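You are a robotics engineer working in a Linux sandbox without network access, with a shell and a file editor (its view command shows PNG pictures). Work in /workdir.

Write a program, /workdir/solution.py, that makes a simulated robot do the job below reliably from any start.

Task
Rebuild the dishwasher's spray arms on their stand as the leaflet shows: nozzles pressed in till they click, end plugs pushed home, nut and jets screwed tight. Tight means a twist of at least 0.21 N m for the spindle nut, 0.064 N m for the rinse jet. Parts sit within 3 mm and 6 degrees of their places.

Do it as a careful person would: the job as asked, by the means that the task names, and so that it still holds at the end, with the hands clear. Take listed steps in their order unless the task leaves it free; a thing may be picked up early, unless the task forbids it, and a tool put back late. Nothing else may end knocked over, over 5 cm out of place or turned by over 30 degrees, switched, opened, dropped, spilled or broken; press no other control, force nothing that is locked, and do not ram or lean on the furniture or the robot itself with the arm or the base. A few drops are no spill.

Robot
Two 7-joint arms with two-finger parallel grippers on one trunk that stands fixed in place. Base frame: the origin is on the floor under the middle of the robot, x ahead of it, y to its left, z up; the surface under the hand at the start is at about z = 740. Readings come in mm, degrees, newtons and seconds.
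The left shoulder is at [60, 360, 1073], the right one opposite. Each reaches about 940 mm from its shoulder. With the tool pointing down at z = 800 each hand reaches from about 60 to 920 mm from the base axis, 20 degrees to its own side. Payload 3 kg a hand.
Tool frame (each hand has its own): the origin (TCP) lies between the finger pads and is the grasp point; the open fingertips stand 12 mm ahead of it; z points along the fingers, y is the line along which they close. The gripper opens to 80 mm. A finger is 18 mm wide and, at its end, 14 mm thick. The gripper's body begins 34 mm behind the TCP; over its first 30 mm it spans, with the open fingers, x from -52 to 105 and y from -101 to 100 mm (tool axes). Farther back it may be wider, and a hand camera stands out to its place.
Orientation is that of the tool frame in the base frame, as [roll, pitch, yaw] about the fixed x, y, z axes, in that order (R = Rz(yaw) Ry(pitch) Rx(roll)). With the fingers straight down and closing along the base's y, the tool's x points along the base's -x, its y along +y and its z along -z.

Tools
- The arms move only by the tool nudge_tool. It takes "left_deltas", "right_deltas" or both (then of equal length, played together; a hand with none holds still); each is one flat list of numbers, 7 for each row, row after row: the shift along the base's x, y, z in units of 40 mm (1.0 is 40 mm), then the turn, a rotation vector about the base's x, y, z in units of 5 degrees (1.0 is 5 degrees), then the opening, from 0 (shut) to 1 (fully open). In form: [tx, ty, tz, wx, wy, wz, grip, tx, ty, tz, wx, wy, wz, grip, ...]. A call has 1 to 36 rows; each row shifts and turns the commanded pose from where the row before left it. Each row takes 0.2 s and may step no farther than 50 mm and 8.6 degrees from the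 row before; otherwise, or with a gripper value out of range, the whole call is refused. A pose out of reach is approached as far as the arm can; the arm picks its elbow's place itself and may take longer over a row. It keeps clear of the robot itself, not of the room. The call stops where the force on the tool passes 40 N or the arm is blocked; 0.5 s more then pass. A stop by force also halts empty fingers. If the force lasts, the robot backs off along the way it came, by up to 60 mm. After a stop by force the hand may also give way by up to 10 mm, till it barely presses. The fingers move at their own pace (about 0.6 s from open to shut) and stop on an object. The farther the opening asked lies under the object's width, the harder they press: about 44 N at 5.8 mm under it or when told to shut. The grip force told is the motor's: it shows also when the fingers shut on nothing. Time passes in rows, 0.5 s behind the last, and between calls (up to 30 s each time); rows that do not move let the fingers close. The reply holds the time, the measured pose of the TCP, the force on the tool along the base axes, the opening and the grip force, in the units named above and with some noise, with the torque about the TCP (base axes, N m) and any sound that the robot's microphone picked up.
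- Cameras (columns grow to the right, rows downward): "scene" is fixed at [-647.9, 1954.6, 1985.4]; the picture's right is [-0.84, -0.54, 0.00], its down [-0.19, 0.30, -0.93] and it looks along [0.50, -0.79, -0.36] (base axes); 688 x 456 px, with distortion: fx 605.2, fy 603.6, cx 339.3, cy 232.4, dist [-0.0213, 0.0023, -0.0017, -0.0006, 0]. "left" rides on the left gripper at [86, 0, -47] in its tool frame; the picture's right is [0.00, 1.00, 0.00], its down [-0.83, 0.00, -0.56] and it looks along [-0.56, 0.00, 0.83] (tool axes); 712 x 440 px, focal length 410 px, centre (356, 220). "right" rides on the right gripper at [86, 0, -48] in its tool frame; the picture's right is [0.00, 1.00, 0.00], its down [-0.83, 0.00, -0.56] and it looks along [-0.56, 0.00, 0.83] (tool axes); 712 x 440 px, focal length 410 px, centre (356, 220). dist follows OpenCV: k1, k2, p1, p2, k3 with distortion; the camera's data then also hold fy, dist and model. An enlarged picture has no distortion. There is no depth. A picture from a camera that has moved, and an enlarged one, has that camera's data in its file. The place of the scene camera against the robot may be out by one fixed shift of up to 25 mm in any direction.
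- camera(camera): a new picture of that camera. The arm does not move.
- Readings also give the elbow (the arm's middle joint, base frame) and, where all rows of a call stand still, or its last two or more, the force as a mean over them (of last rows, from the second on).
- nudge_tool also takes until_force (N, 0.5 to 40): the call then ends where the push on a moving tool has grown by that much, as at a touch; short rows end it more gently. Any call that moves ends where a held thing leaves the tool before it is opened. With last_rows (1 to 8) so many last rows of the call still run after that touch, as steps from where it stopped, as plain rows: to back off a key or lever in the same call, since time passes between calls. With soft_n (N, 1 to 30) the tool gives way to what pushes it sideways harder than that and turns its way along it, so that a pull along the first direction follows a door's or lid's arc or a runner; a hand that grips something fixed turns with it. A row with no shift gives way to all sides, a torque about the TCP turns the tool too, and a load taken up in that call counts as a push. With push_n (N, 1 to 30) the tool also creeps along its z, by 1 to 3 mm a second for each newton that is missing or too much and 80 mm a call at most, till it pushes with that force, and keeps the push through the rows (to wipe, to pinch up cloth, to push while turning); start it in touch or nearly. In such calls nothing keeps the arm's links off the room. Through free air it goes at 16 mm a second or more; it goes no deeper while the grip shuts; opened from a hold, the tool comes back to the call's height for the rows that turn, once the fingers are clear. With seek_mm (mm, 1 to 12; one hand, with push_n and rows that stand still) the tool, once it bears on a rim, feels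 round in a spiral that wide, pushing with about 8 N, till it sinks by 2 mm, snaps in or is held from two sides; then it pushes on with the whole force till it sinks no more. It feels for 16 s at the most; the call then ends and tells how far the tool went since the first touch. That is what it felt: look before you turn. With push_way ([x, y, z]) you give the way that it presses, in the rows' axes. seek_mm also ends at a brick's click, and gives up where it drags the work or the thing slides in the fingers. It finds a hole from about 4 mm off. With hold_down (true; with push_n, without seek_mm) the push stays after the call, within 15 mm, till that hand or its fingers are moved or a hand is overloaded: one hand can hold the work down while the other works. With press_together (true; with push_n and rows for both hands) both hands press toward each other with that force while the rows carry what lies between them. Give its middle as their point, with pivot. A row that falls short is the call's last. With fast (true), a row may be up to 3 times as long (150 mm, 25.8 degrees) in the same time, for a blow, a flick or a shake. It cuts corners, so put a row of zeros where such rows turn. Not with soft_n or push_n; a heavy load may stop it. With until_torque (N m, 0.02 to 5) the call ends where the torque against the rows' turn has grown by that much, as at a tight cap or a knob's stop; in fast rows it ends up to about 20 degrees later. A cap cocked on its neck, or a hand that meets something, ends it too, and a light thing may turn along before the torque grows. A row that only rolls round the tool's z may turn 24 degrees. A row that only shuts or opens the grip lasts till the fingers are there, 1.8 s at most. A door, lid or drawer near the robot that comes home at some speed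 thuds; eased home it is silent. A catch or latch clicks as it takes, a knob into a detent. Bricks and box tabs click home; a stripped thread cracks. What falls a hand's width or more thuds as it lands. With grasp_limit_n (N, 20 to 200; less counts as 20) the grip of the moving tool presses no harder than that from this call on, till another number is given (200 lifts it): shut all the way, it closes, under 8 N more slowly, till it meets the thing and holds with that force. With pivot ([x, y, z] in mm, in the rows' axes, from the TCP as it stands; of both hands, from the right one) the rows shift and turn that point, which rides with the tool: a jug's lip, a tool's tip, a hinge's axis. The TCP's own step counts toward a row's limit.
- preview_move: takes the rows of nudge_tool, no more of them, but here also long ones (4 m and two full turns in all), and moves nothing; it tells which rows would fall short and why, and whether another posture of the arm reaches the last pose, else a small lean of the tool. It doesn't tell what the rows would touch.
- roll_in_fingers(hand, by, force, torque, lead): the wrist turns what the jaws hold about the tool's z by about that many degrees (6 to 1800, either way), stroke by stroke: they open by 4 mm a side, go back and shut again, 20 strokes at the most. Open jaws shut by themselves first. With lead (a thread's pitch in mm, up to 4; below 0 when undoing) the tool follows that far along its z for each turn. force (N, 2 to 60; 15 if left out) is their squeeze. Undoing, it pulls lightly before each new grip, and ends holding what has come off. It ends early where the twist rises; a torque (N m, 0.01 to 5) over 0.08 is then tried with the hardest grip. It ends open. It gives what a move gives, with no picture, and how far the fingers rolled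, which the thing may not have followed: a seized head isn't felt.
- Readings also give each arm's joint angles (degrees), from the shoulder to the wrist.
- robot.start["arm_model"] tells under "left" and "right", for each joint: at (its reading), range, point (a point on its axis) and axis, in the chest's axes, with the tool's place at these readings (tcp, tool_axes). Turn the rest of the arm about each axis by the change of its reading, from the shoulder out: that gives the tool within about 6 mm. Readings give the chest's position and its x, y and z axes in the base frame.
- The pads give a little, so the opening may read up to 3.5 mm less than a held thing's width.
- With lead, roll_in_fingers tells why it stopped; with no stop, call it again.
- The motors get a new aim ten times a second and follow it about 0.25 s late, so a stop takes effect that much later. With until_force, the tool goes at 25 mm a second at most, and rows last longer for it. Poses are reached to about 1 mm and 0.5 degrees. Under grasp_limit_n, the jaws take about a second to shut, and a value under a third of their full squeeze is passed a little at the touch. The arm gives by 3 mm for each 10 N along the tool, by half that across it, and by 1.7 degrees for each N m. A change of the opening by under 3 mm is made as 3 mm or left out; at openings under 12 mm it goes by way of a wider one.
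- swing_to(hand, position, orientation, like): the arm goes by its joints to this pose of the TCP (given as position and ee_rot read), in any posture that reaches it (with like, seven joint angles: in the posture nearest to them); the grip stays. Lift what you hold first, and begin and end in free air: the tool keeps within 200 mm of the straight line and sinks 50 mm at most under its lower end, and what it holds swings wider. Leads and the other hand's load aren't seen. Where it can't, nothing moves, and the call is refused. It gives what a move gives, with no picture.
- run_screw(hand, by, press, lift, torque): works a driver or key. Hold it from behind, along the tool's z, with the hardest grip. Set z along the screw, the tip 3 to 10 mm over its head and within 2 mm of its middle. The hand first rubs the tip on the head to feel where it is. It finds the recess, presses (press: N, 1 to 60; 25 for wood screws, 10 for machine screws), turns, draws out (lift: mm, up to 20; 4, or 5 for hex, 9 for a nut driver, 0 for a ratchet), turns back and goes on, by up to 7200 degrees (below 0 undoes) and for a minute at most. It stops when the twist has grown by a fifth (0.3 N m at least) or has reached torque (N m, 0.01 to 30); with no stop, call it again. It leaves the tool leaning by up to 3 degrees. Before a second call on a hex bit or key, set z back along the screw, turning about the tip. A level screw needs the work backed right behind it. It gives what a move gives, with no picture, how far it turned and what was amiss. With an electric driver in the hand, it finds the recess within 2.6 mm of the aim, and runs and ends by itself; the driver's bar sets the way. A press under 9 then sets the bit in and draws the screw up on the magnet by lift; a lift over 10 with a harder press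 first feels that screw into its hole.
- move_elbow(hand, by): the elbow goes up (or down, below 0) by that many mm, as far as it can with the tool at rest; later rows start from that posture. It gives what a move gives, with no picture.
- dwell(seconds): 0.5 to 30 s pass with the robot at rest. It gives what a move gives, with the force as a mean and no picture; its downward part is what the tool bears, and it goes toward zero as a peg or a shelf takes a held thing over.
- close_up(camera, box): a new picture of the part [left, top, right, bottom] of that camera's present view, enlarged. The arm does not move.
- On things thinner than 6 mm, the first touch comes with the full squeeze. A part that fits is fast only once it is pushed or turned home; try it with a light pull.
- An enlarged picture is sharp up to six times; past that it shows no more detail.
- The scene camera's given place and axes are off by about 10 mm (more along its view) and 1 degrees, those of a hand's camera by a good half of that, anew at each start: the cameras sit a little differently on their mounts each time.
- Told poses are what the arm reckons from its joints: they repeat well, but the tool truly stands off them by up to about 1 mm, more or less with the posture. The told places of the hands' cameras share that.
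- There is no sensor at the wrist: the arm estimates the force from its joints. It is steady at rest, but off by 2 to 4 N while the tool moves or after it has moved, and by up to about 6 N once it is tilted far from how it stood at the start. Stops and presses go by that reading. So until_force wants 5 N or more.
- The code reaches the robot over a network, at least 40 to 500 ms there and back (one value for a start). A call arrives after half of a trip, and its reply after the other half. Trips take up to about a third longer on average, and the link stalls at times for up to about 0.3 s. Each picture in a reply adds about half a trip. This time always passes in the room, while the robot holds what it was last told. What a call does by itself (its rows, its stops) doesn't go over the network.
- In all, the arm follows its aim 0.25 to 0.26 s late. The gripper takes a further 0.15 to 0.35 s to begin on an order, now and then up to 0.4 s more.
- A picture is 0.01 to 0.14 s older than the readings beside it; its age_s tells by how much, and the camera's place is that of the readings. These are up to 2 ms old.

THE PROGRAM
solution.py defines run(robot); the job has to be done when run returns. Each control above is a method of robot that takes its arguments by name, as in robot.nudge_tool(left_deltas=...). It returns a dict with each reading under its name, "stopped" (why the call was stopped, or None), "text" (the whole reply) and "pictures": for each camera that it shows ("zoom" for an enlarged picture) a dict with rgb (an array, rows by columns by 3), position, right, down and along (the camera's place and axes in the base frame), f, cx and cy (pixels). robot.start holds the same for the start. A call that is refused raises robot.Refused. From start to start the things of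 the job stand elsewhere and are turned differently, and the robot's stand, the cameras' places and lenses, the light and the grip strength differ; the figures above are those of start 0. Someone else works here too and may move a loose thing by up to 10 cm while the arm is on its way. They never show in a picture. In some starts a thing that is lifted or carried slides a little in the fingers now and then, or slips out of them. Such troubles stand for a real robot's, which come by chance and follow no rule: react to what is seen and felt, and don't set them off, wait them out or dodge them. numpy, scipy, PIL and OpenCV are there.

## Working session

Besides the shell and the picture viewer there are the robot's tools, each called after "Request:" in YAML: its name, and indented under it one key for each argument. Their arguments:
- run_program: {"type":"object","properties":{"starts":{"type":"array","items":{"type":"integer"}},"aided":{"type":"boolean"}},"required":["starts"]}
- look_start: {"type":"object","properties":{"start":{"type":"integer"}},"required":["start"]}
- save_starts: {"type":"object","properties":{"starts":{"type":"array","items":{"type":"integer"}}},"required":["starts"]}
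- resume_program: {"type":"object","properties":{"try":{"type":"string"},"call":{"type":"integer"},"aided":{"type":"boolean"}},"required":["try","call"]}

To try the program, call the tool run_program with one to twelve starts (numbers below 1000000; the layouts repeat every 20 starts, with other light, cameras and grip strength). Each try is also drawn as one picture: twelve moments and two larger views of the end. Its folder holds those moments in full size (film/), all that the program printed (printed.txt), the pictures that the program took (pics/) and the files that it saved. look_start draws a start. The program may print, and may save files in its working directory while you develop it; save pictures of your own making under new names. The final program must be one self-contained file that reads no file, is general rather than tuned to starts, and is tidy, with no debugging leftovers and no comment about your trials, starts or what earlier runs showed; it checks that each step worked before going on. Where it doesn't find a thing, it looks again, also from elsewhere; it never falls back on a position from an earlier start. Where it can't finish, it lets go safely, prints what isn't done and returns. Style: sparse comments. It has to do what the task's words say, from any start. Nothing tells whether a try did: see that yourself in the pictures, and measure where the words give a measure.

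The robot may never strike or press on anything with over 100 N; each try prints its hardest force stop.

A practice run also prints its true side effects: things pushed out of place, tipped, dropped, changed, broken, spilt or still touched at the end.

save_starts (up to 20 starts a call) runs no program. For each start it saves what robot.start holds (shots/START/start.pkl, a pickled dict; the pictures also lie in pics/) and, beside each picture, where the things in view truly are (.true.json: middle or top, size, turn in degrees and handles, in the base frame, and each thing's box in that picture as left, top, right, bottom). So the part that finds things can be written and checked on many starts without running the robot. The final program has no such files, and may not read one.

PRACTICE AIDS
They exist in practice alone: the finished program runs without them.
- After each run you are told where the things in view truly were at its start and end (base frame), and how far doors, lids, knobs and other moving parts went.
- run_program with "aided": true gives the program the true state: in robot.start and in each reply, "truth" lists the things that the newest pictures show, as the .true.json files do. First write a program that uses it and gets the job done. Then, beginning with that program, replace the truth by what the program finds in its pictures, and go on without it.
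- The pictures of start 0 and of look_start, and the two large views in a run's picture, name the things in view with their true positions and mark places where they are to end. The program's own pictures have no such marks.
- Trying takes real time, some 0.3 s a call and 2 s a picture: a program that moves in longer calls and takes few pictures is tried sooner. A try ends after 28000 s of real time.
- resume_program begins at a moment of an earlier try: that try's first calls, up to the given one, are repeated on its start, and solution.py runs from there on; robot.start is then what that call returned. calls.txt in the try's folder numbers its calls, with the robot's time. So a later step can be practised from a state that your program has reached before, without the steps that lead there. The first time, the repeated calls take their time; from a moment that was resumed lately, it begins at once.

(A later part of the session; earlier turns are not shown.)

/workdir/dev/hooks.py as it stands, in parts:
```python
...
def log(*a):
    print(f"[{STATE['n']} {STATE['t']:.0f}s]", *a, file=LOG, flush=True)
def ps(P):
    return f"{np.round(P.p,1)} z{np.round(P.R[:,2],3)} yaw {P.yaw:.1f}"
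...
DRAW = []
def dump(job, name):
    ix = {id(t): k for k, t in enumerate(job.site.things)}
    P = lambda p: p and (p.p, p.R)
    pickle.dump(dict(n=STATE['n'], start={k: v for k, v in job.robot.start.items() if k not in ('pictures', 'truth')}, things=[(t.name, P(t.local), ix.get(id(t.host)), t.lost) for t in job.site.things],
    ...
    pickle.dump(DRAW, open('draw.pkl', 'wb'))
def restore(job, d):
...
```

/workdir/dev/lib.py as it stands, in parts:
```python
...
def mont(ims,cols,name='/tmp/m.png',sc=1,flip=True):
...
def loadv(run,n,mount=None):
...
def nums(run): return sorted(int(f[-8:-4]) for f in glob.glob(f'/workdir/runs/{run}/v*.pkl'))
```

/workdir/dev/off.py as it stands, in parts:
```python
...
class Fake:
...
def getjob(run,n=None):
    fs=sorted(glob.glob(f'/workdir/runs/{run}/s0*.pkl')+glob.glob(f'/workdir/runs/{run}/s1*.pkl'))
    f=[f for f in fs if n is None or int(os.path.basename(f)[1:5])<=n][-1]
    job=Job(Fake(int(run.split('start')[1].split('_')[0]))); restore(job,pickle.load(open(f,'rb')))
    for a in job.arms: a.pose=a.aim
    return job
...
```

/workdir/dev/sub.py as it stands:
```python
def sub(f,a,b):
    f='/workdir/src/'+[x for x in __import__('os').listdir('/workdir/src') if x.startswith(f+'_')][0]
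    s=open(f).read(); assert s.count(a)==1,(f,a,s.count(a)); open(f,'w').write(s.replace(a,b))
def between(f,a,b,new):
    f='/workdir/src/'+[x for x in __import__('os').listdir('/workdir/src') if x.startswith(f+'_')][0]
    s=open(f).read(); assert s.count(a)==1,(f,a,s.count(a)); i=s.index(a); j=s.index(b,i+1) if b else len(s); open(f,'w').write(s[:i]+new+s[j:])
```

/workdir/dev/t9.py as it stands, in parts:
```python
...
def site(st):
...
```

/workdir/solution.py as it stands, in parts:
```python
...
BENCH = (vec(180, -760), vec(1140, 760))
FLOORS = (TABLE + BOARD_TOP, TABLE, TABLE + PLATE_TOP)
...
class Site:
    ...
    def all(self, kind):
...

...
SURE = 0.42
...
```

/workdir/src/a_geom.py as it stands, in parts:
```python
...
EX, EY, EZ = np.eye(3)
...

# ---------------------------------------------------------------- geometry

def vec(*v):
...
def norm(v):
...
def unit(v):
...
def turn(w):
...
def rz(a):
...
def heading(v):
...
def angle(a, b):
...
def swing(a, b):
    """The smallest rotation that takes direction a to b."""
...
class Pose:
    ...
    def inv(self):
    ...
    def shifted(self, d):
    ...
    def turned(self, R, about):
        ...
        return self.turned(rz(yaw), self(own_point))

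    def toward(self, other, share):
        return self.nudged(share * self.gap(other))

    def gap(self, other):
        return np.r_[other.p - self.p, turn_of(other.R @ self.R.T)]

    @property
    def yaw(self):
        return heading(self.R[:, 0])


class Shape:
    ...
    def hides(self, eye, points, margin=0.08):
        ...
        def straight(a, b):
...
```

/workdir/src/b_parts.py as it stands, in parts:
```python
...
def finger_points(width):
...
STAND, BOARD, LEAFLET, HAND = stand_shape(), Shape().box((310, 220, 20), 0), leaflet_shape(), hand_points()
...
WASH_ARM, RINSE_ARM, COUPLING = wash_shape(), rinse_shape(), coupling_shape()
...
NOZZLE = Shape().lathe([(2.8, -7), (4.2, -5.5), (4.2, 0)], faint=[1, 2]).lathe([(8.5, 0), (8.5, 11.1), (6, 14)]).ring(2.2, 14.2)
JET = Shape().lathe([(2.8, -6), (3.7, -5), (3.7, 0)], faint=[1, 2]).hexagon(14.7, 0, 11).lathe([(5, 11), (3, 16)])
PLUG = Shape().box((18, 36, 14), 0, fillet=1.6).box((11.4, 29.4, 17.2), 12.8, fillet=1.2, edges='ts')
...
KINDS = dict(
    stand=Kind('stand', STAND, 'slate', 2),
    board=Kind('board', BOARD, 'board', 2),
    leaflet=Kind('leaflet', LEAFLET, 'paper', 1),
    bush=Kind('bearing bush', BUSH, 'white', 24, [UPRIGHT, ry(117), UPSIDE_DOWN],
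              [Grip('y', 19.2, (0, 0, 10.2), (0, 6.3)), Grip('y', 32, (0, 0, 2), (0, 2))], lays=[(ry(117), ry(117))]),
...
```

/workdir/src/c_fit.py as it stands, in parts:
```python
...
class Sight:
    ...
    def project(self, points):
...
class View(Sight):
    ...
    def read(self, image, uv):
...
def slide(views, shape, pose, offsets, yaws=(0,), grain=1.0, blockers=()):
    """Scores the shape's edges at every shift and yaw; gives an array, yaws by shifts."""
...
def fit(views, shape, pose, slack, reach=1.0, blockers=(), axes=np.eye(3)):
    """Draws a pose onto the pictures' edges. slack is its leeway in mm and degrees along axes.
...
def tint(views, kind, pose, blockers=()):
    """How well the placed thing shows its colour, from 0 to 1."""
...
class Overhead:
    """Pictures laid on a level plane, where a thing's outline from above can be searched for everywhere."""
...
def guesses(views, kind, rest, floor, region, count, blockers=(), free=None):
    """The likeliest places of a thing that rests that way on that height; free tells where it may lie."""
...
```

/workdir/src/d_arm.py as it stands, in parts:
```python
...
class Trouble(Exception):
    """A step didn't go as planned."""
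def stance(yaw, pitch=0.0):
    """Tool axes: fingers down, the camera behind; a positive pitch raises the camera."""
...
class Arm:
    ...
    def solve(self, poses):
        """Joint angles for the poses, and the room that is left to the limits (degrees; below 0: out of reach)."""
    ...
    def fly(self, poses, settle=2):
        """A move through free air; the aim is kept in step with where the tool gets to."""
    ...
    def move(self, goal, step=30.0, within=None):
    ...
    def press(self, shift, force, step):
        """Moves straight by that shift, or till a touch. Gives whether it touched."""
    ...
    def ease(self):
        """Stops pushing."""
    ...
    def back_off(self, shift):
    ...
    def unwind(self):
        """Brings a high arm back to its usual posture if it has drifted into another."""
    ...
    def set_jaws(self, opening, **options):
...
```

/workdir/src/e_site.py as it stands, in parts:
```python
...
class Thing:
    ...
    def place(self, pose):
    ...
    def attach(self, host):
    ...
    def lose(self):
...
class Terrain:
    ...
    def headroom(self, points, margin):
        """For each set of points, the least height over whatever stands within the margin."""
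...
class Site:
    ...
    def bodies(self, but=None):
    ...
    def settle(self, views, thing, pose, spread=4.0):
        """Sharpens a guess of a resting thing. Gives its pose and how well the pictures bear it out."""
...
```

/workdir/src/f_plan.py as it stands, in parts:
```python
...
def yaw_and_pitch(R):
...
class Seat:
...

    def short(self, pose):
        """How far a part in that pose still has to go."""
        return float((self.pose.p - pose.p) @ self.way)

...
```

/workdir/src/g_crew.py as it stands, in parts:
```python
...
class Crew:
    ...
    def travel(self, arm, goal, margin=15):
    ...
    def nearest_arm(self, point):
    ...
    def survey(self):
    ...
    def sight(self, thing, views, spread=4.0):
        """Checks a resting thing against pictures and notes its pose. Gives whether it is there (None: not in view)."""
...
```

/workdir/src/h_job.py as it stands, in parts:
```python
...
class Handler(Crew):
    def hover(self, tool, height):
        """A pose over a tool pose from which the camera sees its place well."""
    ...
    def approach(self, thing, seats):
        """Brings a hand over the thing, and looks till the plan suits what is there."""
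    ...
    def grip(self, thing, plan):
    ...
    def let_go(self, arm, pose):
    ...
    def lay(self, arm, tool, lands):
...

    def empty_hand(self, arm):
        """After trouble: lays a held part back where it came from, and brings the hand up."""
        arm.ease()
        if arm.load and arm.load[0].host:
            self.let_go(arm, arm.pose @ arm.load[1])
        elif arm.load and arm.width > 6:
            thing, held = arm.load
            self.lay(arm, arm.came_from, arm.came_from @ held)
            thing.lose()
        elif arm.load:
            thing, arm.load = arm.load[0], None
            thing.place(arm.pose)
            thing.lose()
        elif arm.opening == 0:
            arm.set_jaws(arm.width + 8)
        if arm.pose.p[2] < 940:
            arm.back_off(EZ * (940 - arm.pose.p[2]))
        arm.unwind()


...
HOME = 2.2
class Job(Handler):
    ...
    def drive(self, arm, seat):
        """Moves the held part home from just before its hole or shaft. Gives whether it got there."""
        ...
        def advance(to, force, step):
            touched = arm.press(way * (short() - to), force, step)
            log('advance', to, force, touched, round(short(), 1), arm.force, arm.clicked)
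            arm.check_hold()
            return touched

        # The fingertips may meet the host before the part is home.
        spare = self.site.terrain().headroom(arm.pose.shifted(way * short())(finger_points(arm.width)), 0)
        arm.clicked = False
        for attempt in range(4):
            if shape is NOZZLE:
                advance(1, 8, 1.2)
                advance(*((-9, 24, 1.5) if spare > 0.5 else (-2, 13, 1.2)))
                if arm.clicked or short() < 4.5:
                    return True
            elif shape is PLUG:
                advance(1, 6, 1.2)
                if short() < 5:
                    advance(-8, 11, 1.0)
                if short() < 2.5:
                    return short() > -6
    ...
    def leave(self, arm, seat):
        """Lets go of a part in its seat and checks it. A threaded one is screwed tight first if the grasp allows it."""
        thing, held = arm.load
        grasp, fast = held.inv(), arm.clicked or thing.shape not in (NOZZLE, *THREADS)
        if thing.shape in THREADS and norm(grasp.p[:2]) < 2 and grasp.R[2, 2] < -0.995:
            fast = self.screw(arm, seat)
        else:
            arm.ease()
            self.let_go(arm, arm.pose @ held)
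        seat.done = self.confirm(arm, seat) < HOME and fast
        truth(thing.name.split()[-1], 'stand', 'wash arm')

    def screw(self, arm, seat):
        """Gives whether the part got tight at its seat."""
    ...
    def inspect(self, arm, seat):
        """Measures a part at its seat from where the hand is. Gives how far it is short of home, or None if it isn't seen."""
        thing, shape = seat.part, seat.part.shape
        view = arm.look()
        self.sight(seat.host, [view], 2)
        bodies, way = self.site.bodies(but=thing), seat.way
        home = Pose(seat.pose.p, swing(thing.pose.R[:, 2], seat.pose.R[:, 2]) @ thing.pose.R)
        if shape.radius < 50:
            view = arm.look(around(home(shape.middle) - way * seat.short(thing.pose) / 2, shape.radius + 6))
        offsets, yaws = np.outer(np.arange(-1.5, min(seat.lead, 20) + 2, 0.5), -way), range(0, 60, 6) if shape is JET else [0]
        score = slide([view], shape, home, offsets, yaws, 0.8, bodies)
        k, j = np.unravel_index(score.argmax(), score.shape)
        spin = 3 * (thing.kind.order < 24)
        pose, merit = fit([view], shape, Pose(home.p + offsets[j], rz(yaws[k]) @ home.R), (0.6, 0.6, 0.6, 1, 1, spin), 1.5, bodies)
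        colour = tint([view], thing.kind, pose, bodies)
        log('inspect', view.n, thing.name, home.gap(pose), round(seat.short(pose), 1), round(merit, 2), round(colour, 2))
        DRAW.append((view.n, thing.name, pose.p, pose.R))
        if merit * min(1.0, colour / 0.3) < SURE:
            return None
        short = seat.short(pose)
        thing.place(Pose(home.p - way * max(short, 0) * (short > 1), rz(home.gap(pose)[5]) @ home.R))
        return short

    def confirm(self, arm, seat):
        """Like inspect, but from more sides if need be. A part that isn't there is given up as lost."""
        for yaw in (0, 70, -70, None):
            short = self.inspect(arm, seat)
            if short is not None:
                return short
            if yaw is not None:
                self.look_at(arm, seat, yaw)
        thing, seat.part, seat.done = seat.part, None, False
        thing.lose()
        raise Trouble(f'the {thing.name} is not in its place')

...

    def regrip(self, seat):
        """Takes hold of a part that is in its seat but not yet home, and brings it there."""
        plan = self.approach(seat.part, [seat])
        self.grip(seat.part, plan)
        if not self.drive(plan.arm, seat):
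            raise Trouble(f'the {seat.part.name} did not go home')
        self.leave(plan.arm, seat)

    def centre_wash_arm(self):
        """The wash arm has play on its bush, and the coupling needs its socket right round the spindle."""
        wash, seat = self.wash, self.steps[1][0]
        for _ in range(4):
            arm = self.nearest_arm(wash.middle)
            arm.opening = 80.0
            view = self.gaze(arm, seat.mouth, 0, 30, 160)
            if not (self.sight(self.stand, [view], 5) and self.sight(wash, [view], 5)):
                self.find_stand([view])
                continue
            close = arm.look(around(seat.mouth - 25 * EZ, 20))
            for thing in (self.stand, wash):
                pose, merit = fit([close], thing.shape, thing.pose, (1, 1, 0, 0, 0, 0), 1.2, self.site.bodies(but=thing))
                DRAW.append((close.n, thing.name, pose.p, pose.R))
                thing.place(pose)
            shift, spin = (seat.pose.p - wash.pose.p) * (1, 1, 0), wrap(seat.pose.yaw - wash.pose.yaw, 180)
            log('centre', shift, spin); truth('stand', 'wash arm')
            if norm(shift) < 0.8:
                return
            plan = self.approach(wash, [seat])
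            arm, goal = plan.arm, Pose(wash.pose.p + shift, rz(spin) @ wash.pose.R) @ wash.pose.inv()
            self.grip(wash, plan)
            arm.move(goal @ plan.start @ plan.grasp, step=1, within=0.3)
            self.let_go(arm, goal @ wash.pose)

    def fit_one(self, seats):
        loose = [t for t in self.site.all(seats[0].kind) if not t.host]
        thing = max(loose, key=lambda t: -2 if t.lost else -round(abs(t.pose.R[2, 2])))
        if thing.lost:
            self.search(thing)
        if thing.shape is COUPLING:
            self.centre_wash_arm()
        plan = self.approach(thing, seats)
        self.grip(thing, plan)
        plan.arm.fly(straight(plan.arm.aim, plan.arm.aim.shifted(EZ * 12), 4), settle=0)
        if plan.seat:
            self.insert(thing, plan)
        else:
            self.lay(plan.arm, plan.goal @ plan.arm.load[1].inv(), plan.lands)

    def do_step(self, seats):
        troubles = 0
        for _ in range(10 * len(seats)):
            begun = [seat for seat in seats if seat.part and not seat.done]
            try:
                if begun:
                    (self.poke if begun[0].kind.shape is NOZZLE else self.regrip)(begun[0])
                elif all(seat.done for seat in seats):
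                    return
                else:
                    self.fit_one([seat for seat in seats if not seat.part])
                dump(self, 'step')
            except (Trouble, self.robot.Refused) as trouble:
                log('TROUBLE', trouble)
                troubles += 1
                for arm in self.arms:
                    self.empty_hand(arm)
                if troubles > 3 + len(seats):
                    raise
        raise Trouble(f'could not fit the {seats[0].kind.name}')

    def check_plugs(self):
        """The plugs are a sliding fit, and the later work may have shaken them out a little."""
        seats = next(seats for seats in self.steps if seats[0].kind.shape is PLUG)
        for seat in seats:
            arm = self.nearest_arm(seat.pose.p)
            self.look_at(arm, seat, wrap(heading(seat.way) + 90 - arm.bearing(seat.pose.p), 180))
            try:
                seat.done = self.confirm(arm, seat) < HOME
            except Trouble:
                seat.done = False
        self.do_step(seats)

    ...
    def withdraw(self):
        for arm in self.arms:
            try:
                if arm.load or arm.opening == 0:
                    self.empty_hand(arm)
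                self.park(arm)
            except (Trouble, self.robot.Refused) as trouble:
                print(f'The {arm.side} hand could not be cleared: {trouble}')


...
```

```bash
cd /workdir; python3 - <<'E'
exec(open('/workdir/dev/sub.py').read())
between('h',"    def empty_hand(self","# ------",'''    def rise(self, arm):
        if arm.pose.p[2] < 940:
            arm.back_off(EZ * (940 - arm.pose.p[2]))
        arm.unwind()

    def recover(self, arm):
        """After trouble: brings the hand up, and lays a held part back where it came from."""
        if arm.parked and not arm.load:
            return
        arm.ease()
        if arm.load and arm.load[0].host:
            self.let_go(arm, arm.pose @ arm.load[1])
        elif arm.load and arm.width < 6:
            thing, arm.load = arm.load[0], None
            thing.place(arm.pose)
            thing.lose()
        elif not arm.load and arm.opening == 0:
            arm.set_jaws(arm.width + 8)
        self.rise(arm)
        if arm.load:
            self.lay(arm, arm.came_from, arm.came_from @ arm.load[1])
            self.rise(arm)

    def topple(self, thing):
        """Tips a spray arm that lies on its side back onto its underside, with the shut fingertips against its hub."""
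        arm, before = self.nearest_arm(thing.middle), thing.pose
        hub = thing.shape.hulls[1]

        def stroke(tool_yaw):
            way = unit(-thing.pose.R[:, 2] * (1, 1, 0))
            face = thing.pose(EZ * hub[:, 2].max())
            tip = vec(*face[:2], thing.pose(hub)[:, 2].max() - 8)
            start = Pose(tip + 12 * EZ - way * 15, stance(heading(way) + tool_yaw))
            return start, start.shifted(way * 27)

        terrain = self.site.terrain(but=thing)
        free = [yaw for yaw in (0, 180) if arm.solve(stroke(yaw))[1].min() > 4
                and min(terrain.headroom(pose(np.vstack([HAND, finger_points(0)])), 2) for pose in stroke(yaw)) > 1]
        if not free:
            raise Trouble(f'found no way to turn the {thing.name} over')
        arm.opening = 40.0
        self.travel(arm, self.hover(stroke(free[0])[0], 60))
        if self.sight(thing, [arm.look()], 8):
            start, end = stroke(free[0])
            arm.opening = 0.0
            arm.move(start.shifted(EZ * 20), within=0.7)
            if not arm.press(EZ * -20, 7, 3):
                arm.press(end.p - start.p, 12, 3)
            arm.back_off(EZ * 60)
        thing.lose()


''')
sub('h',"arm, before = self.nearest_arm(thing.middle), thing.pose\n        hub = thing.shape.hulls[1]","arm, hub = self.nearest_arm(thing.middle), thing.shape.hulls[1]")
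sub('h',"""            touched = arm.press(way * (short() - to), force, step)
""","""            # The arm gives more along the tool than across it, so a firm push with a slanting tool has to lean.
            share = arm.pose.R[:, 2] @ way
            lean = 0.3 * share * (arm.pose.R[:, 2] - share * way) * (force > 10)
            touched = arm.press((way + lean) * (short() - to), force, step)
""")
sub('h',"advance(*((-9, 24, 1.5) if spare > 0.5 else (-2, 13, 1.2)))","advance(-9, 24, 1.5)")
between('h',"        offsets, yaws = np.outer(np.arange(-1.5","    def confirm(",'''        yaws, spin = range(0, 60, 6) if shape is JET else [0], 3 * (thing.kind.order < 24)

        def guess(start, heights):
            offsets = np.outer(heights, -way if start is home else start.R[:, 2])
            score = slide([view], shape, start, offsets, yaws, 0.8, bodies)
            k, j = np.unravel_index(score.argmax(), score.shape)
            return score.max(), Pose(start.p + offsets[j], rz(yaws[k]) @ start.R)

        pose, merit = fit([view], shape, guess(home, np.arange(-1.5, min(seat.lead, 20) + 2, 0.5))[1], (0.6, 0.6, 0.6, 1, 1, spin), 1.5, bodies)
        leaning = False
        if thing.kind.stem and merit < 0.62:
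            starts = [home.turned(turn(rz(a) @ EX * lean), home.p - EZ) for lean in (7, 14, 21) for a in range(0, 360, 30)]
            for _, start in sorted((guess(s, np.arange(2, 7.1, 0.5)) for s in starts), key=lambda g: -g[0])[:4]:
                seen, better = fit([view], shape, start, (0.4, 0.4, 0.6, 3, 3, spin), 1.5, bodies)
                log('   lean', home.gap(seen), round(better, 2))
                if better > merit + 0.08 * (not leaning):
                    pose, merit, leaning = seen, better, True
        colour = tint([view], thing.kind, pose, bodies)
        log('inspect', view.n, thing.name, home.gap(pose), round(seat.short(pose), 1), round(merit, 2), round(colour, 2))
        DRAW.append((view.n, thing.name, pose.p, pose.R))
        if merit * min(1.0, colour / 0.3) < SURE:
            return None
        short = seat.short(pose)
        thing.place(pose if leaning else Pose(home.p - way * max(short, 0) * (short > 1), rz(home.gap(pose)[5]) @ home.R))
        return max(short, HOME) if leaning else short

''')
sub('h',"""        self.confirm(arm, seat)
        tool = self.planner.poke""","""        self.confirm(arm, seat)
        if seat.lean > 4:
            return
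        tool = self.planner.poke""")
sub('f',"""    def short(self, pose):""","""    @property
    def lean(self):
        return angle(self.part.pose.R[:, 2], self.pose.R[:, 2])

    def short(self, pose):""")
between('h',"    def regrip(self","    def centre_wash",'''    def regrip(self, seat):
        """Takes hold of a part that is in its seat but not yet home, sets it upright and brings it there."""
        plan = self.approach(seat.part, [seat])
        arm = plan.arm
        self.grip(seat.part, plan)
        if seat.lean > 2:
            part = arm.pose @ arm.load[1]
            upright = Pose(seat.pose.p + EZ * seat.short(part), swing(part.R[:, 2], EZ) @ part.R)
            arm.fly(straight(arm.aim, upright @ arm.load[1].inv(), 1, 3))
        if not self.drive(arm, seat):
            raise Trouble(f'the {seat.part.name} did not go home')
        self.leave(arm, seat)

''')
sub('h',"""        if thing.shape is COUPLING:
""","""        if thing.shape in (WASH_ARM, RINSE_ARM) and abs(thing.pose.R[2, 2]) < 0.5:
            return self.topple(thing)
        if thing.shape is COUPLING:
""")
between('h',"    def do_step(self","    def check_plugs",'''    def do_step(self, seats):
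        troubles, shaken = 0, False
        for _ in range(12 * len(seats)):
            try:
                for arm in self.arms * shaken:
                    self.recover(arm)
                shaken, begun = False, [seat for seat in seats if seat.part and not seat.done]
                if begun:
                    (self.poke if begun[0].kind.shape is NOZZLE and begun[0].lean <= 4 else self.regrip)(begun[0])
                elif all(seat.done for seat in seats):
                    return
                else:
                    self.fit_one([seat for seat in seats if not seat.part])
                dump(self, 'step')
            except (Trouble, self.robot.Refused) as trouble:
                log('TROUBLE', trouble)
                troubles, shaken = troubles + 1, True
                if troubles > 4 + len(seats):
                    raise
        raise Trouble(f'could not fit the {seats[0].kind.name}')

''')
sub('h',"""                if arm.load or arm.opening == 0:
                    self.empty_hand(arm)
""","""                self.recover(arm)
""")
E
cat > /tmp/a.py <<'E'
exec(open('/workdir/dev/off.py').read())
class A:
    def __init__(s,vs): s.vs=list(vs)
    def look(s,p=None): return s.vs.pop(0)
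for s,n,key in ((4,182,'blue'),(4,187,'blue'),(4,191,'blue'),(5,166,'blue'),(5,170,'blue'),(5,174,'blue'),(8,266,'blue'),(8,270,'blue'),(3,443,'red'),(3,447,'red'),(7,338,'blue'),(7,345,'blue'),(3,152,'blue'),(3,164,'blue')):
    run=f'025_start{s}'; job=getjob(run,n-12); v=loadv(run,n); w=loadv(run,n-1)
    d=job.arms[v.side=='left']; v.cast=w.cast=d.cast
    T=[t for t in v.truth if 'wash nozzle' in t['name'] and t['centre'][2]>785]
    t=max(T,key=lambda t:t['centre'][2]); 
    job.sight(job.stand,[w],5); 
    seat=min([x for g in job.steps for x in g if x.kind is KINDS[key]],key=lambda x:norm(x.pose.p[:2]-t['centre'][:2]))
    th=seat.part or [x for x in job.site.all(KINDS[key]) if not x.host][0]
    th.host=None; th.place(seat.pose.shifted(3*EZ)); th.attach(seat.host); seat.part=th
    t0=time.time(); r=job.inspect(A([w,v]),seat)
    print('>>>',s,n,r,round(seat.lean,1),th.middle,'truth',t['centre'],t['tilt'],round(time.time()-t0,1))
E
python3 /tmp/a.py | grep -v sight
```

```text
[155 0s]    lean [ 0.69 -1.09  4.07 10.21  6.43 -0.06] 0.65
[155 0s]    lean [ 0.9  -0.59  4.5   3.63  8.51 -0.07] 0.73
[155 0s]    lean [ 0.95 -0.34  4.55  3.29  8.59  0.2 ] 0.72
[155 0s]    lean [ 0.92 -0.66  4.45  4.21  8.66 -0.08] 0.72
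[155 0s] inspect 182 blue nozzle [ 0.9  -0.59  4.5   3.63  8.51 -0.07] 4.5 0.73 0.69
>>> 4 182 4.500838446571834 9.3 [683.4   52.54 799.77] truth [683.0, 52.0, 800.0] 9 0.5
[155 0s]    lean [ 0.61 -0.95  2.73 10.71  8.73 -0.27] 0.62
[155 0s]    lean [ 0.41 -0.92  1.9  16.82  9.21  0.08] 0.55
[155 0s]    lean [ 1.1  -0.08  5.35  2.35  8.59  0.14] 0.68
[155 0s]    lean [ 0.87 -0.76  4.04  4.45  8.73 -0.06] 0.72
[155 0s] inspect 187 blue nozzle [ 0.87 -0.76  4.04  4.45  8.73 -0.06] 4.0 0.72 0.85
>>> 4 187 4.044757931508457 9.8 [683.6   52.06 799.43] truth [683.0, 52.0, 800.0] 9 0.4
[155 0s]    lean [ 0.81 -0.38  5.21  3.78  8.03 -0.05] 0.63
[155 0s]    lean [ 1.25 -0.65  3.55  4.3   9.59 -0.13] 0.66
[155 0s]    lean [ 1.1  -0.5   1.88  9.21 18.24 -0.21] 0.52
[155 0s]    lean [ 0.79 -0.34  5.3   3.8   7.95  0.23] 0.62
[155 0s] inspect 191 blue nozzle [ 1.25 -0.65  3.55  4.3   9.59 -0.13] 3.6 0.66 0.91
>>> 4 191 3.554594483369101 10.5 [683.5   52.39 798.88] truth [683.0, 52.0, 800.0] 9 0.4
[134 0s]    lean [ -0.92   1.25   4.32 -13.84  -5.4    0.28] 0.77
[134 0s]    lean [ -1.07   0.71   4.92  -6.37 -10.08   0.06] 0.53
[134 0s]    lean [ -0.88   1.66   4.31 -14.42  -5.82   0.4 ] 0.76
[134 0s]    lean [-0.75 -1.72  4.39 18.04 -7.58 -0.45] 0.54
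[134 0s] inspect 166 blue nozzle [ -0.92   1.25   4.32 -13.84  -5.4    0.28] 4.3 0.77 0.67
>>> 5 166 4.316064232680219 14.9 [714.95 -13.58 799.88] truth [715.0, -13.0, 799.0] 15 0.5
[134 0s]    lean [-0.   -0.37  1.98  7.   -0.    0.  ] 0.0
[134 0s]    lean [ 0.18 -0.32  1.98  6.06  3.5   0.  ] 0.0
[134 0s]    lean [ 0.32 -0.18  1.98  3.5   6.06  0.  ] 0.0
[134 0s]    lean [ 0.36 -0.    1.98 -0.    7.    0.  ] 0.0
[134 0s] inspect 170 blue nozzle [ 0.   0.  -1.5  0.   0.   0. ] -1.5 0.0 0.0
>>> 5 170 None 0.0 [715.27 -16.1  798.57] truth [715.0, -13.0, 799.0] 15 0.2
[134 0s]    lean [ -0.82   1.44   5.   -13.28  -5.82   0.2 ] 0.63
[134 0s]    lean [ -0.17   1.5    1.83 -21.3   -1.91  -0.35] 0.55
[134 0s]    lean [-1.32  1.3   7.04 -6.96 -9.05  0.19] 0.44
[134 0s]    lean [ -0.42   1.65   3.54 -14.7   -5.26   0.52] 0.66
[134 0s] inspect 174 blue nozzle [ -0.42   1.65   3.54 -14.7   -5.26   0.52] 3.5 0.66 0.93
>>> 5 174 3.5434311662735354 15.6 [715.24 -13.25 799.03] truth [715.0, -13.0, 799.0] 15 0.4
[237 0s]    lean [ 1.01 -1.24  4.23 11.41  7.6  -0.11] 0.79
[237 0s]    lean [ 1.05 -0.94  4.36 10.45  8.22  0.61] 0.74
[237 0s]    lean [ 0.88 -1.59  4.17 13.08  8.29 -0.12] 0.7
[237 0s]    lean [ 1.45 -0.08  4.74  1.25 12.74  0.15] 0.48
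[237 0s] inspect 266 blue nozzle [ 1.01 -1.24  4.23 11.41  7.6  -0.11] 4.2 0.79 0.83
>>> 8 266 4.227132850007592 13.7 [672.76  76.53 798.43] truth [673.0, 77.0, 800.0] 14 0.5
[237 0s]    lean [ 0.82 -1.25  4.24 11.31  7.79 -0.13] 0.68
[237 0s]    lean [ 0.29 -1.07  6.59  9.29  5.02  0.02] 0.55
[237 0s]    lean [ 0.24 -1.1   7.01  7.81  2.22 -0.14] 0.48
[237 0s]    lean [ 1.11 -1.33  3.13 12.43  9.1  -0.31] 0.66
[237 0s] inspect 270 blue nozzle [ 0.82 -1.25  4.24 11.31  7.79 -0.13] 4.2 0.68 0.88
>>> 8 270 4.238030258901517 13.7 [672.84  76.96 798.66] truth [673.0, 77.0, 800.0] 14 0.4
[399 0s]    lean [-0.   -0.36  1.98  7.    0.    0.  ] 0.0
[399 0s]    lean [ 0.18 -0.31  1.98  6.06  3.5  -0.  ] 0.0
[399 0s]    lean [ 0.32 -0.18  1.98  3.5   6.06 -0.  ] 0.0
[399 0s]    lean [ 0.37  0.    1.98  0.    7.   -0.  ] 0.0
[399 0s] inspect 443 red nozzle [ 0.   0.  -1.5  0.   0.   0. ] -1.5 0.0 0.0
>>> 3 443 None 0.0 [501.   192.51 798.34] truth [500.0, 194.0, 800.0] 13 0.2
[399 0s]    lean [-0.   -0.36  1.98  7.    0.    0.  ] 0.0
[399 0s]    lean [ 0.18 -0.31  1.98  6.06  3.5  -0.  ] 0.0
[399 0s]    lean [ 0.32 -0.18  1.98  3.5   6.06 -0.  ] 0.0
[399 0s]    lean [ 0.37  0.    1.98  0.    7.   -0.  ] 0.0
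[399 0s] inspect 447 red nozzle [ 0.   0.  -1.5  0.   0.   0. ] -1.5 0.0 0.0
>>> 3 447 None 0.0 [502.26 193.28 798.32] truth [500.0, 194.0, 800.0] 13 0.3
[302 0s]    lean [ 1.44  0.14  3.45 -0.47 20.26 -0.09] 0.49
[302 0s]    lean [-0.5  -0.03  3.48  1.8  -9.8  -0.11] 0.66
[302 0s]    lean [ -1.54  -0.12   3.78   0.52 -21.02  -0.1 ] 0.44
[302 0s]    lean [ -0.8   -0.17   3.68   0.59 -12.99  -0.07] 0.6
[302 0s] inspect 338 blue nozzle [-0.5  -0.03  3.48  1.8  -9.8  -0.11] 3.5 0.66 0.41
>>> 7 338 3.4773782351280715 10.0 [534.06 -84.89 798.97] truth [534.0, -85.0, 799.0] 11 0.5
[302 0s]    lean [ -0.49  -0.2    2.34   2.43 -10.28   0.19] 0.66
[302 0s]    lean [ -1.21  -0.21   3.51   2.29 -11.18  -0.28] 0.67
[302 0s]    lean [ -0.51  -0.21   2.38   2.34 -10.41  -0.14] 0.66
[302 0s]    lean [ -2.65  -0.16   6.5    0.57 -19.28  -0.11] 0.44
[302 0s] inspect 345 blue nozzle [ -1.21  -0.21   3.51   2.29 -11.18  -0.28] 3.5 0.67 0.89
>>> 7 345 3.506987118877987 11.4 [533.21 -85.74 799.09] truth [534.0, -85.0, 799.0] 11 0.4
[121 0s]    lean [-0.   -0.36  1.98  7.   -0.   -0.  ] 0.0
[121 0s]    lean [ 0.18 -0.31  1.98  6.06  3.5  -0.  ] 0.0
[121 0s]    lean [ 0.32 -0.18  1.98  3.5   6.06 -0.  ] 0.0
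[121 0s]    lean [ 0.37  0.    1.98  0.    7.   -0.  ] 0.0
[121 0s] inspect 152 blue nozzle [ 0.   0.  -1.5  0.   0.   0. ] -1.5 0.0 0.0
>>> 3 152 None 0.0 [490.86 123.84 798.42] truth [492.0, 124.0, 798.0] 0 0.3
[152 0s]    lean [-0.   -0.36  1.98  7.    0.    0.  ] 0.0
[152 0s]    lean [ 0.18 -0.31  1.98  6.06  3.5  -0.  ] 0.0
[152 0s]    lean [ 0.32 -0.18  1.98  3.5   6.06 -0.  ] 0.0
[152 0s]    lean [ 0.37  0.    1.98  0.    7.   -0.  ] 0.0
[152 0s] inspect 164 blue nozzle [ 0.   0.  -1.5  0.   0.   0. ] -1.5 0.0 0.0
>>> 3 164 None 0.0 [491.11 124.08 798.55] truth [492.0, 124.0, 795.0] 0 0.3
```

```bash
cd /workdir; cat > /tmp/b.py <<'E'
exec(open('/workdir/dev/off.py').read())
for s,n in ((3,152),(5,170)):
    run=f'025_start{s}'; job=getjob(run,n-12); v=loadv(run,n)
    for t in job.site.things:
        if t.present and t.shape.hides(t.pose.inv()(v.camera.p),t.pose.inv()(v.camera.p+v.camera.R[:,2]*30)[None])[0]: print(s,t.name,t.pose.p,v.camera.p)
    print(v.camera.p, v.width, [(t.name,t.middle) for t in job.site.things if t.present and t.shape in (STAND,WASH_ARM,LEAFLET)])
    print([(t['name'],t['centre']) for t in v.truth if 'arm' in t['name']])
E
python3 /tmp/b.py; dev/lg 025_start3 121 | head -30 | cut -c1-150
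```

```text
[437.61 195.93 803.65] 22.5 [('stand', array([484.13,  77.86, 793.14])), ('leaflet', array([484.63, 342.55, 872.21])), ('wash arm', array([484.13,  77.8 , 787.74]))]
[('spray arm stand', [484.0, 77.0, 793.0]), ('steel wash arm', [485.0, 76.0, 788.0]), ('steel rinse arm', [510.0, -315.0, 768.0]), ('arm end plug', [591.0, 305.0, 775.0]), ('arm end plug', [659.0, 306.0, 775.0])]
5 leaflet [652.64 227.41 740.06] [650.15  21.53 967.08]
[650.15  21.53 967.08] 79.8 [('stand', array([685.09, -92.36, 793.43])), ('leaflet', array([700.84, 225.28, 872.56])), ('wash arm', array([685.1 , -92.35, 788.03]))]
[('spray arm stand', [685.0, -92.0, 793.0]), ('steel wash arm', [685.0, -92.0, 788.0]), ('steel rinse arm', [634.0, -470.0, 768.0]), ('arm end plug', [711.0, 186.0, 775.0]), ('arm end plug', [779.0, 183.0, 775.0])]
[121 236s] plan blue nozzle left 5.3 final [660.  110.  748.5] [-90.  45.] [491.23 125.28 791.67] [-54. -45.] [-6.89  0.   12.39] 17.0 7.0
[122 236s]   . preview_move {'left_deltas': 23} every row is in reach
[123 236s]   . preview_move {'left_deltas': 30} every row is in reach
[125 244s] sight 125 blue nozzle [ 0.51  0.49 -0.    0.    0.   -0.8 ] 0.69
[126 244s] sight 126 blue nozzle [-0.15 -0.01 -0.02  0.   -0.   -0.12] 0.76
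[129 249s]   . nudge_tool {'left_deltas': 7, 'until_force': 9} [660.8, 99.0, 755.5] [-179.9, -44.9, 88.9] F[-0.5, 0.0, -1.8] T[0.22, -0.14, 0.27] w31.
[132 253s] grip blue nozzle 15.5 17.0 [-0.06 -0.29 -0.07 -0.1   0.07  0.39]
[133 253s]    hyp [ 0.06 -0.45  0.24  0.   -0.    0.  ] 0.76
[133 253s]    hyp [-0.73 -0.39  0.84  0.   -0.    0.  ] 0.69
[133 253s]    hyp [-0.18 -0.44  0.45  0.02  0.33 -0.02] 0.75
[133 253s] load 133 blue nozzle [ 0.06 -0.45  0.24  0.   -0.    0.  ] 0.76 15.5
[136 260s] sight 136 stand [-0.27 -1.11  0.05  0.   -0.   -0.09] 0.7
[138 262s]    hyp [-0.01 -0.03 -0.03  0.    0.    0.  ] 0.81
[138 262s]    hyp [10.89  0.14  5.74  0.    0.    0.  ] 0.54
[138 262s]    hyp [11.23  0.18  5.44  0.04 -0.36 -0.04] 0.55
[138 262s] load 138 blue nozzle [-0.01 -0.03 -0.03  0.    0.    0.  ] 0.81 15.5
[139 262s] sight 139 stand [ 0.1  -0.12  0.05 -0.    0.   -0.01] 0.7
[139 262s] sight 139 wash arm [ 0.87  0.05  0.08 -0.   -0.    0.12] 0.71
[140 262s] mouth 140 wash arm [0.04 0.15 0.01 0.   0.   0.  ] 0.81
[145 269s] over [-0.03 -0.21  0.37  0.04  0.06  0.12] [-0.3 -0.2 -1.4]
[146 271s]   . nudge_tool {'left_deltas': 8, 'until_force': 8} [488.0, 129.9, 810.5] [-180.0, 45.2, 126.6] F[0.4, -0.5, 1.4] T[-0.07, -0.02, -0.14] w1
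[146 271s] advance 1 8 True 5.8 [ 0.4 -0.5  1.4] False
[147 274s]   . nudge_tool {'left_deltas': 7, 'until_force': 13} [487.8, 130.1, 806.8] [180.0, 45.5, 126.7] F[-0.5, -0.2, -0.9] T[0.05, -0.02, -0.23] w
[147 274s] advance -2 13 True 2.1 [-0.5 -0.2 -0.9] False
[151 277s] sight 151 wash arm [-0.87 -0.27  0.22 -0.   -0.    0.32] 0.66
[152 277s] inspect 152 blue nozzle [ 0.24 -0.15  2.01 -0.15  0.07 -0.  ] 2.0 0.73 0.53
[152 277s] TRUTH [('spray arm stand', [484.0, 77.0, 793.0], 81.0, 0), ('steel wash arm', [485.0, 76.0, 788.0], -99.0, 0), ('blue wash nozzle', [421.0,
[154 283s] sight 154 stand [-0.02  0.46  0.01 -0.   -0.    0.09] 0.75
[156 285s] sight 156 wash arm [ 0.37 -0.7  -0.04  0.    0.   -0.29] 0.73
[157 285s] inspect 157 blue nozzle [ 0.08 -0.14  1.83 -0.    0.04  0.  ] 1.8 0.68 0.75
```

```bash
cd /workdir; python3 - <<'E'
s=open('dev/off.py').read()
s=s.replace("restore(job,pickle.load(open(f,'rb')))","""d=pickle.load(open(f,'rb'))
    if d['things'][1][0]=='leaflet':
        T=d['things']; T[1:4]=[T[2],T[3],T[1]]
        if T[3][1] and (T[3][1][0][0]<750): T[3]=('leaflet',(vec(T[0][1][0][0]+320,0,740),np.eye(3)),None,False)
    restore(job,d)""").replace("job=Job(Fake(int(run.split('start')[1].split('_')[0]))); d=","job=Job(Fake(int(run.split('start')[1].split('_')[0])))\n    d=")
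open('dev/off.py','w').write(s)
E
cat > dev/dry.py <<'E'
exec(open('/workdir/dev/off.py').read())
for run in sys.argv[1:]:
    n=int(os.path.basename(glob.glob(f'/workdir/runs/{run}/s0*survey.pkl')[0])[1:5]); job=getjob(run,n); out=[]; t0=time.time()
    for seats in job.steps:
        for _ in range(14):
            free=[s for s in seats if not s.part]
            if not free: break
            loose=[t for t in job.site.all(seats[0].kind) if not t.host]
            thing=max(loose,key=lambda t:-2 if t.lost else -round(abs(t.pose.R[2,2])))
            if thing.lost: out.append('LOST'); plan=None
            else:
                try: plan=job.planner.plan(thing,free)
                except Trouble: plan=None; out.append('NONE')
            if plan is None or plan.seat:
                seat=plan.seat if plan else free[0]; thing.place(plan.goal if plan else seat.pose); thing.attach(seat.host); seat.part=thing
            else: thing.place(plan.lands)
            if plan:
                pit=[round(float(yaw_and_pitch((p@plan.grasp).R)[1])) for p in (plan.start,plan.goal)]
                low=(plan.grasp(finger_points(17))[:,2].min()) if thing.shape is NOZZLE and plan.seat else 9
                out.append(f"{thing.name.split()[0 if thing.shape is not PLUG else 1][:4]}:{plan.arm.side[0]}{plan.cost:.0f}"+('' if plan.seat else f'R({plan.lands.p[0]:.0f},{plan.lands.p[1]:.0f})')+(f'{pit}' if max(map(abs,pit))>20 else '')+('s' if low<0.5 else ''))
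    print(run,round(time.time()-t0),'s',' '.join(out),flush=True)
E
(python3 dev/dry.py 025_start{0,1,2,3,4} > /tmp/d1 2>&1 &  python3 dev/dry.py 025_start{5,6,7,8,10} > /tmp/d2 2>&1; wait); cat /tmp/d1 /tmp/d2
```

```text
Still running in the background as job /tmp/bash_jobs.1000/ea8dcd6015e1 (pid 6179).
```

```bash
cat /tmp/d1 /tmp/d2
```

```text
025_start0 130 s bear:r4[38, 37] wash:l1 blue:r7[38, -53] blue:l12R(510,310) blue:l6[37, -52] blue:l2 blue:l2 red:l10R(590,315) red:l6[38, -52] red:r2 plug:l5R(525,185)[-15, 45] plug:l1 plug:l6R(655,185)[-15, 45] plug:l1 squa:r1 LOST thru:r3 spin:r1 rins:r1 rins:r1
025_start1 109 s bear:r5[38, 38] wash:l1 blue:r12R(590,100) blue:l6[37, -53] blue:r11R(695,80) blue:r7[37, -53] blue:l2 blue:r2 red:l2 red:r2 plug:l5R(500,185)[22, -37] plug:l1 plug:l6R(605,215)[-15, 45] plug:r1 squa:r1 LOST thru:r3 spin:r1 rins:r1 rins:r1
025_start2 132 s bear:r4[38, 38] wash:l1 blue:r9R(655,80) blue:l6[38, -52] blue:r9R(655,80) blue:l7[45, -45] blue:l2 blue:l2 red:l8R(655,80) red:l7[45, -45] red:l3[22, 22] plug:l5R(600,240)[-15, 45] plug:l1 plug:l6R(620,240)[-15, 45] plug:r2 squa:r1 LOST thru:r3 spin:r1 rins:r1 rins:r1
025_start3 117 s bear:r4[38, 37] wash:l1 blue:l9R(650,110) blue:l6[37, -53] blue:l2 blue:r2 blue:l2 red:r8R(645,0) red:l7[45, -45] red:r2 plug:l5R(645,0)[-23, 37] plug:r1 plug:l6R(645,0)[-15, 45] plug:r1 squa:l1 rins:r1 thru:l3 spin:r1 rins:r1 rins:r1
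025_start5 146 s bear:r4[38, 37] wash:l1 blue:r9R(535,0) blue:r6[37, -52] blue:l2 blue:l2 blue:l2 red:r8R(535,0) red:r7[45, -45] red:l8R(580,165) red:l6[45, -45] plug:l5R(545,0)[-15, 45] plug:r1 plug:l5R(600,170)[-15, 45] plug:l1 squa:r1 LOST thru:r3 spin:r1 rins:r1 rins:r1
025_start6 96 s bear:r4[38, 38] wash:l1 blue:l2 blue:l2 blue:l2 blue:l2 red:l12R(500,435) red:l7[45, -45] red:r2 plug:l5R(490,135)[-15, 45] plug:r1 plug:l6R(520,310)[-15, 45] plug:l2 squa:r1 rins:r0 thru:r3 spin:r1 rins:r1 rins:r1
025_start7 92 s bear:r4[38, 38] wash:l1 blue:r8[45, -45] blue:l12R(600,75) blue:l7[45, -45] blue:l2 blue:l2 red:l7[45, -45] red:l2 plug:l5R(525,235)[-15, 45] plug:l1 plug:l6R(545,80)[-15, 45] plug:r1 squa:r1 LOST thru:r3 spin:r1 rins:r1 rins:r1
025_start8 114 s bear:r4[38, 37] wash:l1 NONE blue:r7[38, -53] blue:l12R(550,335) blue:l7[45, -45] blue:l12R(550,335) blue:r10[52, -37] red:r9R(515,190) red:l6[38, -52] red:l2 plug:l5R(535,340)[-15, 45] plug:l1 plug:l5R(775,335)[-15, 45] plug:l1 squa:r1 rins:r0 thru:r3 spin:r1 rins:r1 rins:r1
025_start10 117 s bear:r4[38, 37] wash:l1 blue:r8[38, -52] blue:r9R(690,5) blue:l6[37, -53] blue:l13R(700,5) blue:l7[45, -45] blue:l2 red:l12R(485,510) red:l6[38, -53] red:l2 plug:l5R(620,485)[-15, 45] plug:l1 plug:l5R(580,380)[-15, 45] plug:l1 squa:l1 rins:r0 thru:l3 spin:r1 rins:r1 rins:r1
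```

```bash
sleep 45; cat /tmp/d1 | tail -1; cd /workdir; cat > /tmp/b.py <<'E'
exec(open('/workdir/dev/off.py').read())
for s in (0,1,2,5,7,3):
    run=f'025_start{s}'; f=glob.glob(f'runs/{run}/s0*survey.pkl')[0]; job=getjob(run,int(os.path.basename(f)[1:5]))
    ns=nums(run)[:16]; V=[]
    for k in ns[:4]+ns[8:12]:
        v=loadv(run,k); a=job.arms[v.side=='left']; v.camera=v.tool@a.mount; v.cast=a.cast; V.append(v)
    tr=[t for v in V for t in v.truth if 'rinse arm' in t['name']][0]
    th=job.site.all(KINDS['rinse'])[0]; th.lost=True
    terrain=job.site.terrain(); tall=[(a,b) for a,b in job.site.bodies() if a is not BOARD]
    print(s,tr['centre'],tr['yaw'])
    for g in guesses(V,th.kind,th.kind.rests[0],FLOORS[0],BENCH,4,tall,terrain.level_with):
        p,m=job.site.settle(V,th,g,4); print('   ',ps(g),'->',ps(p),m)
    p,m=job.site.settle(V,th,Pose((*tr['centre'][:2],760),rz(tr['yaw'])),4); print('  true',ps(p),m, tint(V,th.kind,p))
E
python3 /tmp/b.py
```

```text
025_start4 101 s bear:l4[38, 38] wash:l1 blue:l13R(675,370)[22, 9] blue:l6[37, -53] blue:r11R(605,-95) blue:r7[38, -53] blue:r2 blue:l2 red:r12R(720,-95) red:l7[37, -53] red:l2 plug:l5R(610,345)[-15, 45] plug:l1 plug:l6R(580,240)[-15, 45] plug:l1 squa:l1 rins:r0 thru:l3 spin:r1 rins:r1 rins:r1
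0 [569.0, -449.0, 768.0] -97.0
    [ 565.4 -468.5  760. ] z[0. 0. 1.] yaw 173.2 -> [ 565.7 -467.6  760. ] z[0. 0. 1.] yaw 173.1 0.40990479285700704
    [ 523.4 -461.9  760. ] z[0. 0. 1.] yaw 173.2 -> [ 522.7 -463.8  760. ] z[0. 0. 1.] yaw 173.9 0.31270604524402706
    [ 434.8 -353.4  760. ] z[0. 0. 1.] yaw 84.9 -> [ 433.5 -350.7  760. ] z[0. 0. 1.] yaw 83.3 0.2667031829275415
    [ 594.2 -470.7  760. ] z[0. 0. 1.] yaw 173.2 -> [ 596.  -471.3  760. ] z[0. 0. 1.] yaw 173.1 0.2612586819261278
  true [ 566.7 -448.8  760. ] z[0. 0. 1.] yaw -103.7 0.25421956656239497 0.7491632699966431
1 [566.0, -395.0, 768.0] -99.0
    [ 434.8 -294.6  760. ] z[0. 0. 1.] yaw 81.5 -> [ 431.  -295.5  760. ] z[0. 0. 1.] yaw 81.0 0.21034976951683135
    [ 715.9 -338.9  760. ] z[0. 0. 1.] yaw 81.5 -> [ 717.2 -337.8  760. ] z[0. 0. 1.] yaw 80.9 0.20068883313047017
    [ 567.6 -416.3  760. ] z[0. 0. 1.] yaw 169.8 -> [ 560.8 -415.2  760. ] z[0. 0. 1.] yaw 169.6 0.33750157624300087
    [ 600.8 -423.   760. ] z[0. 0. 1.] yaw 173.2 -> [ 601.5 -424.4  760. ] z[0. 0. 1.] yaw 173.6 0.26131591134032717
  true [ 564.  -395.3  760. ] z[0. 0. 1.] yaw -98.9 0.20521251726714948 0.7678685784339905
2 [655.0, -442.0, 768.0] -73.0
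    [ 661.9 -458.6  760. ] z[0. 0. 1.] yaw 17.0 -> [ 660.6 -459.9  760. ] z[0. 0. 1.] yaw 17.1 0.4252070130082157
    [ 619.8 -471.9  760. ] z[0. 0. 1.] yaw 17.0 -> [ 622.  -471.9  760. ] z[0. 0. 1.] yaw 17.1 0.26722041997572976
    [ 639.8 -465.2  760. ] z[0. 0. 1.] yaw 17.0 -> [ 640.3 -466.2  760. ] z[0. 0. 1.] yaw 17.1 0.316279171206882
    [ 692.9 -449.8  760. ] z[0. 0. 1.] yaw 17.0 -> [ 691.4 -450.6  760. ] z[0. 0. 1.] yaw 17.1 0.32971987464276065
  true [ 655.2 -442.3  760. ] z[0. 0. 1.] yaw -75.5 0.2383342782513968 0.7770223617553711
5 [634.0, -470.0, 768.0] -99.0
    [ 502.6 -369.   760. ] z[0. 0. 1.] yaw 81.5 -> [ 500.9 -372.5  760. ] z[0. 0. 1.] yaw 80.9 0.2942283761853891
    [ 631.  -488.5  760. ] z[0. 0. 1.] yaw 169.8 -> [ 630.1 -490.2  760. ] z[0. 0. 1.] yaw 172.4 0.34545718498602873
    [ 604.4 -484.1  760. ] z[0. 0. 1.] yaw 169.8 -> [ 605.1 -484.7  760. ] z[0. 0. 1.] yaw 171.1 0.27918043804841153
    [ 664.2 -493.   760. ] z[0. 0. 1.] yaw 169.8 -> [ 665.1 -494.2  760. ] z[0. 0. 1.] yaw 171.2 0.29623421785379206
  true [ 633.5 -470.1  760. ] z[0. 0. 1.] yaw -104.8 0.22036038768823624 0.7760767936706543
7 [618.0, -389.0, 768.0] -88.0
    [ 469.3 -315.5  760. ] z[0. 0. 1.] yaw 91.7 -> [ 469.1 -320.2  760. ] z[0. 0. 1.] yaw 93.4 0.26110765458816615
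    [ 617.5 -408.4  760. ] z[0. 0. 1.] yaw 3.4 -> [ 618.4 -409.7  760. ] z[0. 0. 1.] yaw 2.5 0.39198116827557716
    [ 752.5 -300.   760. ] z[0. 0. 1.] yaw 91.7 -> [ 754.3 -304.5  760. ] z[0. 0. 1.] yaw 92.5 0.3138501058249087
    [ 648.5 -408.4  760. ] z[0. 0. 1.] yaw 3.4 -> [ 650.7 -410.5  760. ] z[0. 0. 1.] yaw 6.4 0.2602686792440034
  true [ 618.6 -388.4  760. ] z[0. 0. 1.] yaw -91.7 0.24523724541747818 0.7630433440208435
3 [510.0, -315.0, 768.0] -99.0
    [ 382.6 -216.8  760. ] z[0. 0. 1.] yaw 81.5 -> [ 381.8 -216.2  760. ] z[0. 0. 1.] yaw 81.4 0.24584101650421533
    [ 511.  -316.4  760. ] z[0. 0. 1.] yaw 169.8 -> [ 510.3 -316.2  760. ] z[0. 0. 1.] yaw 170.7 0.7856607270069121
    [ 661.5 -263.3  760. ] z[0. 0. 1.] yaw 81.5 -> [ 661.7 -261.9  760. ] z[0. 0. 1.] yaw 80.4 0.23591181239577613
    [ 384.8 -201.3  760. ] z[0. 0. 1.] yaw 81.5 -> [ 383. -204.  760.] z[0. 0. 1.] yaw 80.7 0.20702021101045157
  true [ 510.2 -316.4  760. ] z[0. 0. 1.] yaw -97.4 0.2652452002587552 0.6828495264053345
```

```bash
cd /workdir; cat > /tmp/b.py <<'E'
exec(open('/workdir/dev/off.py').read())
ims=[]
for s in (0,1,7):
    run=f'025_start{s}'; f=glob.glob(f'runs/{run}/s0*survey.pkl')[0]; job=getjob(run,int(os.path.basename(f)[1:5]))
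    ns=nums(run)[:16]; V=[]
    for k in ns[:4]+ns[8:12]:
        v=loadv(run,k); a=job.arms[v.side=='left']; v.camera=v.tool@a.mount; v.cast=a.cast; V.append(v)
    tr=[t for v in V for t in v.truth if 'rinse arm' in t['name']][0]
    th=job.site.all(KINDS['rinse'])[0]; th.lost=True
    terrain=job.site.terrain(); tall=[(a,b) for a,b in job.site.bodies() if a is not BOARD]
    T=Pose((*tr['centre'][:2],760),rz(tr['yaw']+90))
    print(s,[round(norm(g.p-T.p)) for g in guesses(V,th.kind,th.kind.rests[0],FLOORS[0],BENCH,20,tall,terrain.level_with)])
    p,m=job.site.settle(V,th,T,4); print('  true',ps(p),m)
    pl=Overhead(V,th.kind,772,2.2,(T.p[:2]-(190,110),T.p[:2]+(190,110)),tall)
    F=pl.fields; e=np.clip(np.dstack([F[...,0]*1.5+.5,F[...,1]*1.5+.5,F[...,2]])*255,0,255).astype(np.uint8)
    ims+=[cv2.resize(V[0].read(V[0].rgb,V[0].project(pl.points)),None,fx=3,fy=3),cv2.resize(V[1].read(V[1].rgb,V[1].project(pl.points)),None,fx=3,fy=3),cv2.resize(e,None,fx=3,fy=3)]
mont(ims,3,flip=False)
E
python3 /tmp/b.py
```

```text
0 [20, 47, 165, 33, 34, 1, 47, 159, 170, 65, 178, 177, 150, 158, 747, 62, 800, 17, 804, 179]
  true [ 568.  -449.4  760.1] z[0. 0. 1.] yaw -6.6 0.6257476342163989
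1 [165, 160, 21, 45, 34, 49, 24, 2, 173, 170, 29, 158, 153, 183, 152, 64, 145, 59, 179, 642]
  true [ 563.9 -395.5  760. ] z[0. 0. 1.] yaw -8.9 0.6515840073363235
7 [166, 19, 161, 36, 48, 158, 33, 174, 26, 172, 152, 49, 1, 709, 152, 63, 145, 184, 791, 63]
  true [ 618.6 -387.4  760. ] z[0. 0. 1.] yaw 2.2 0.589622562452271
```

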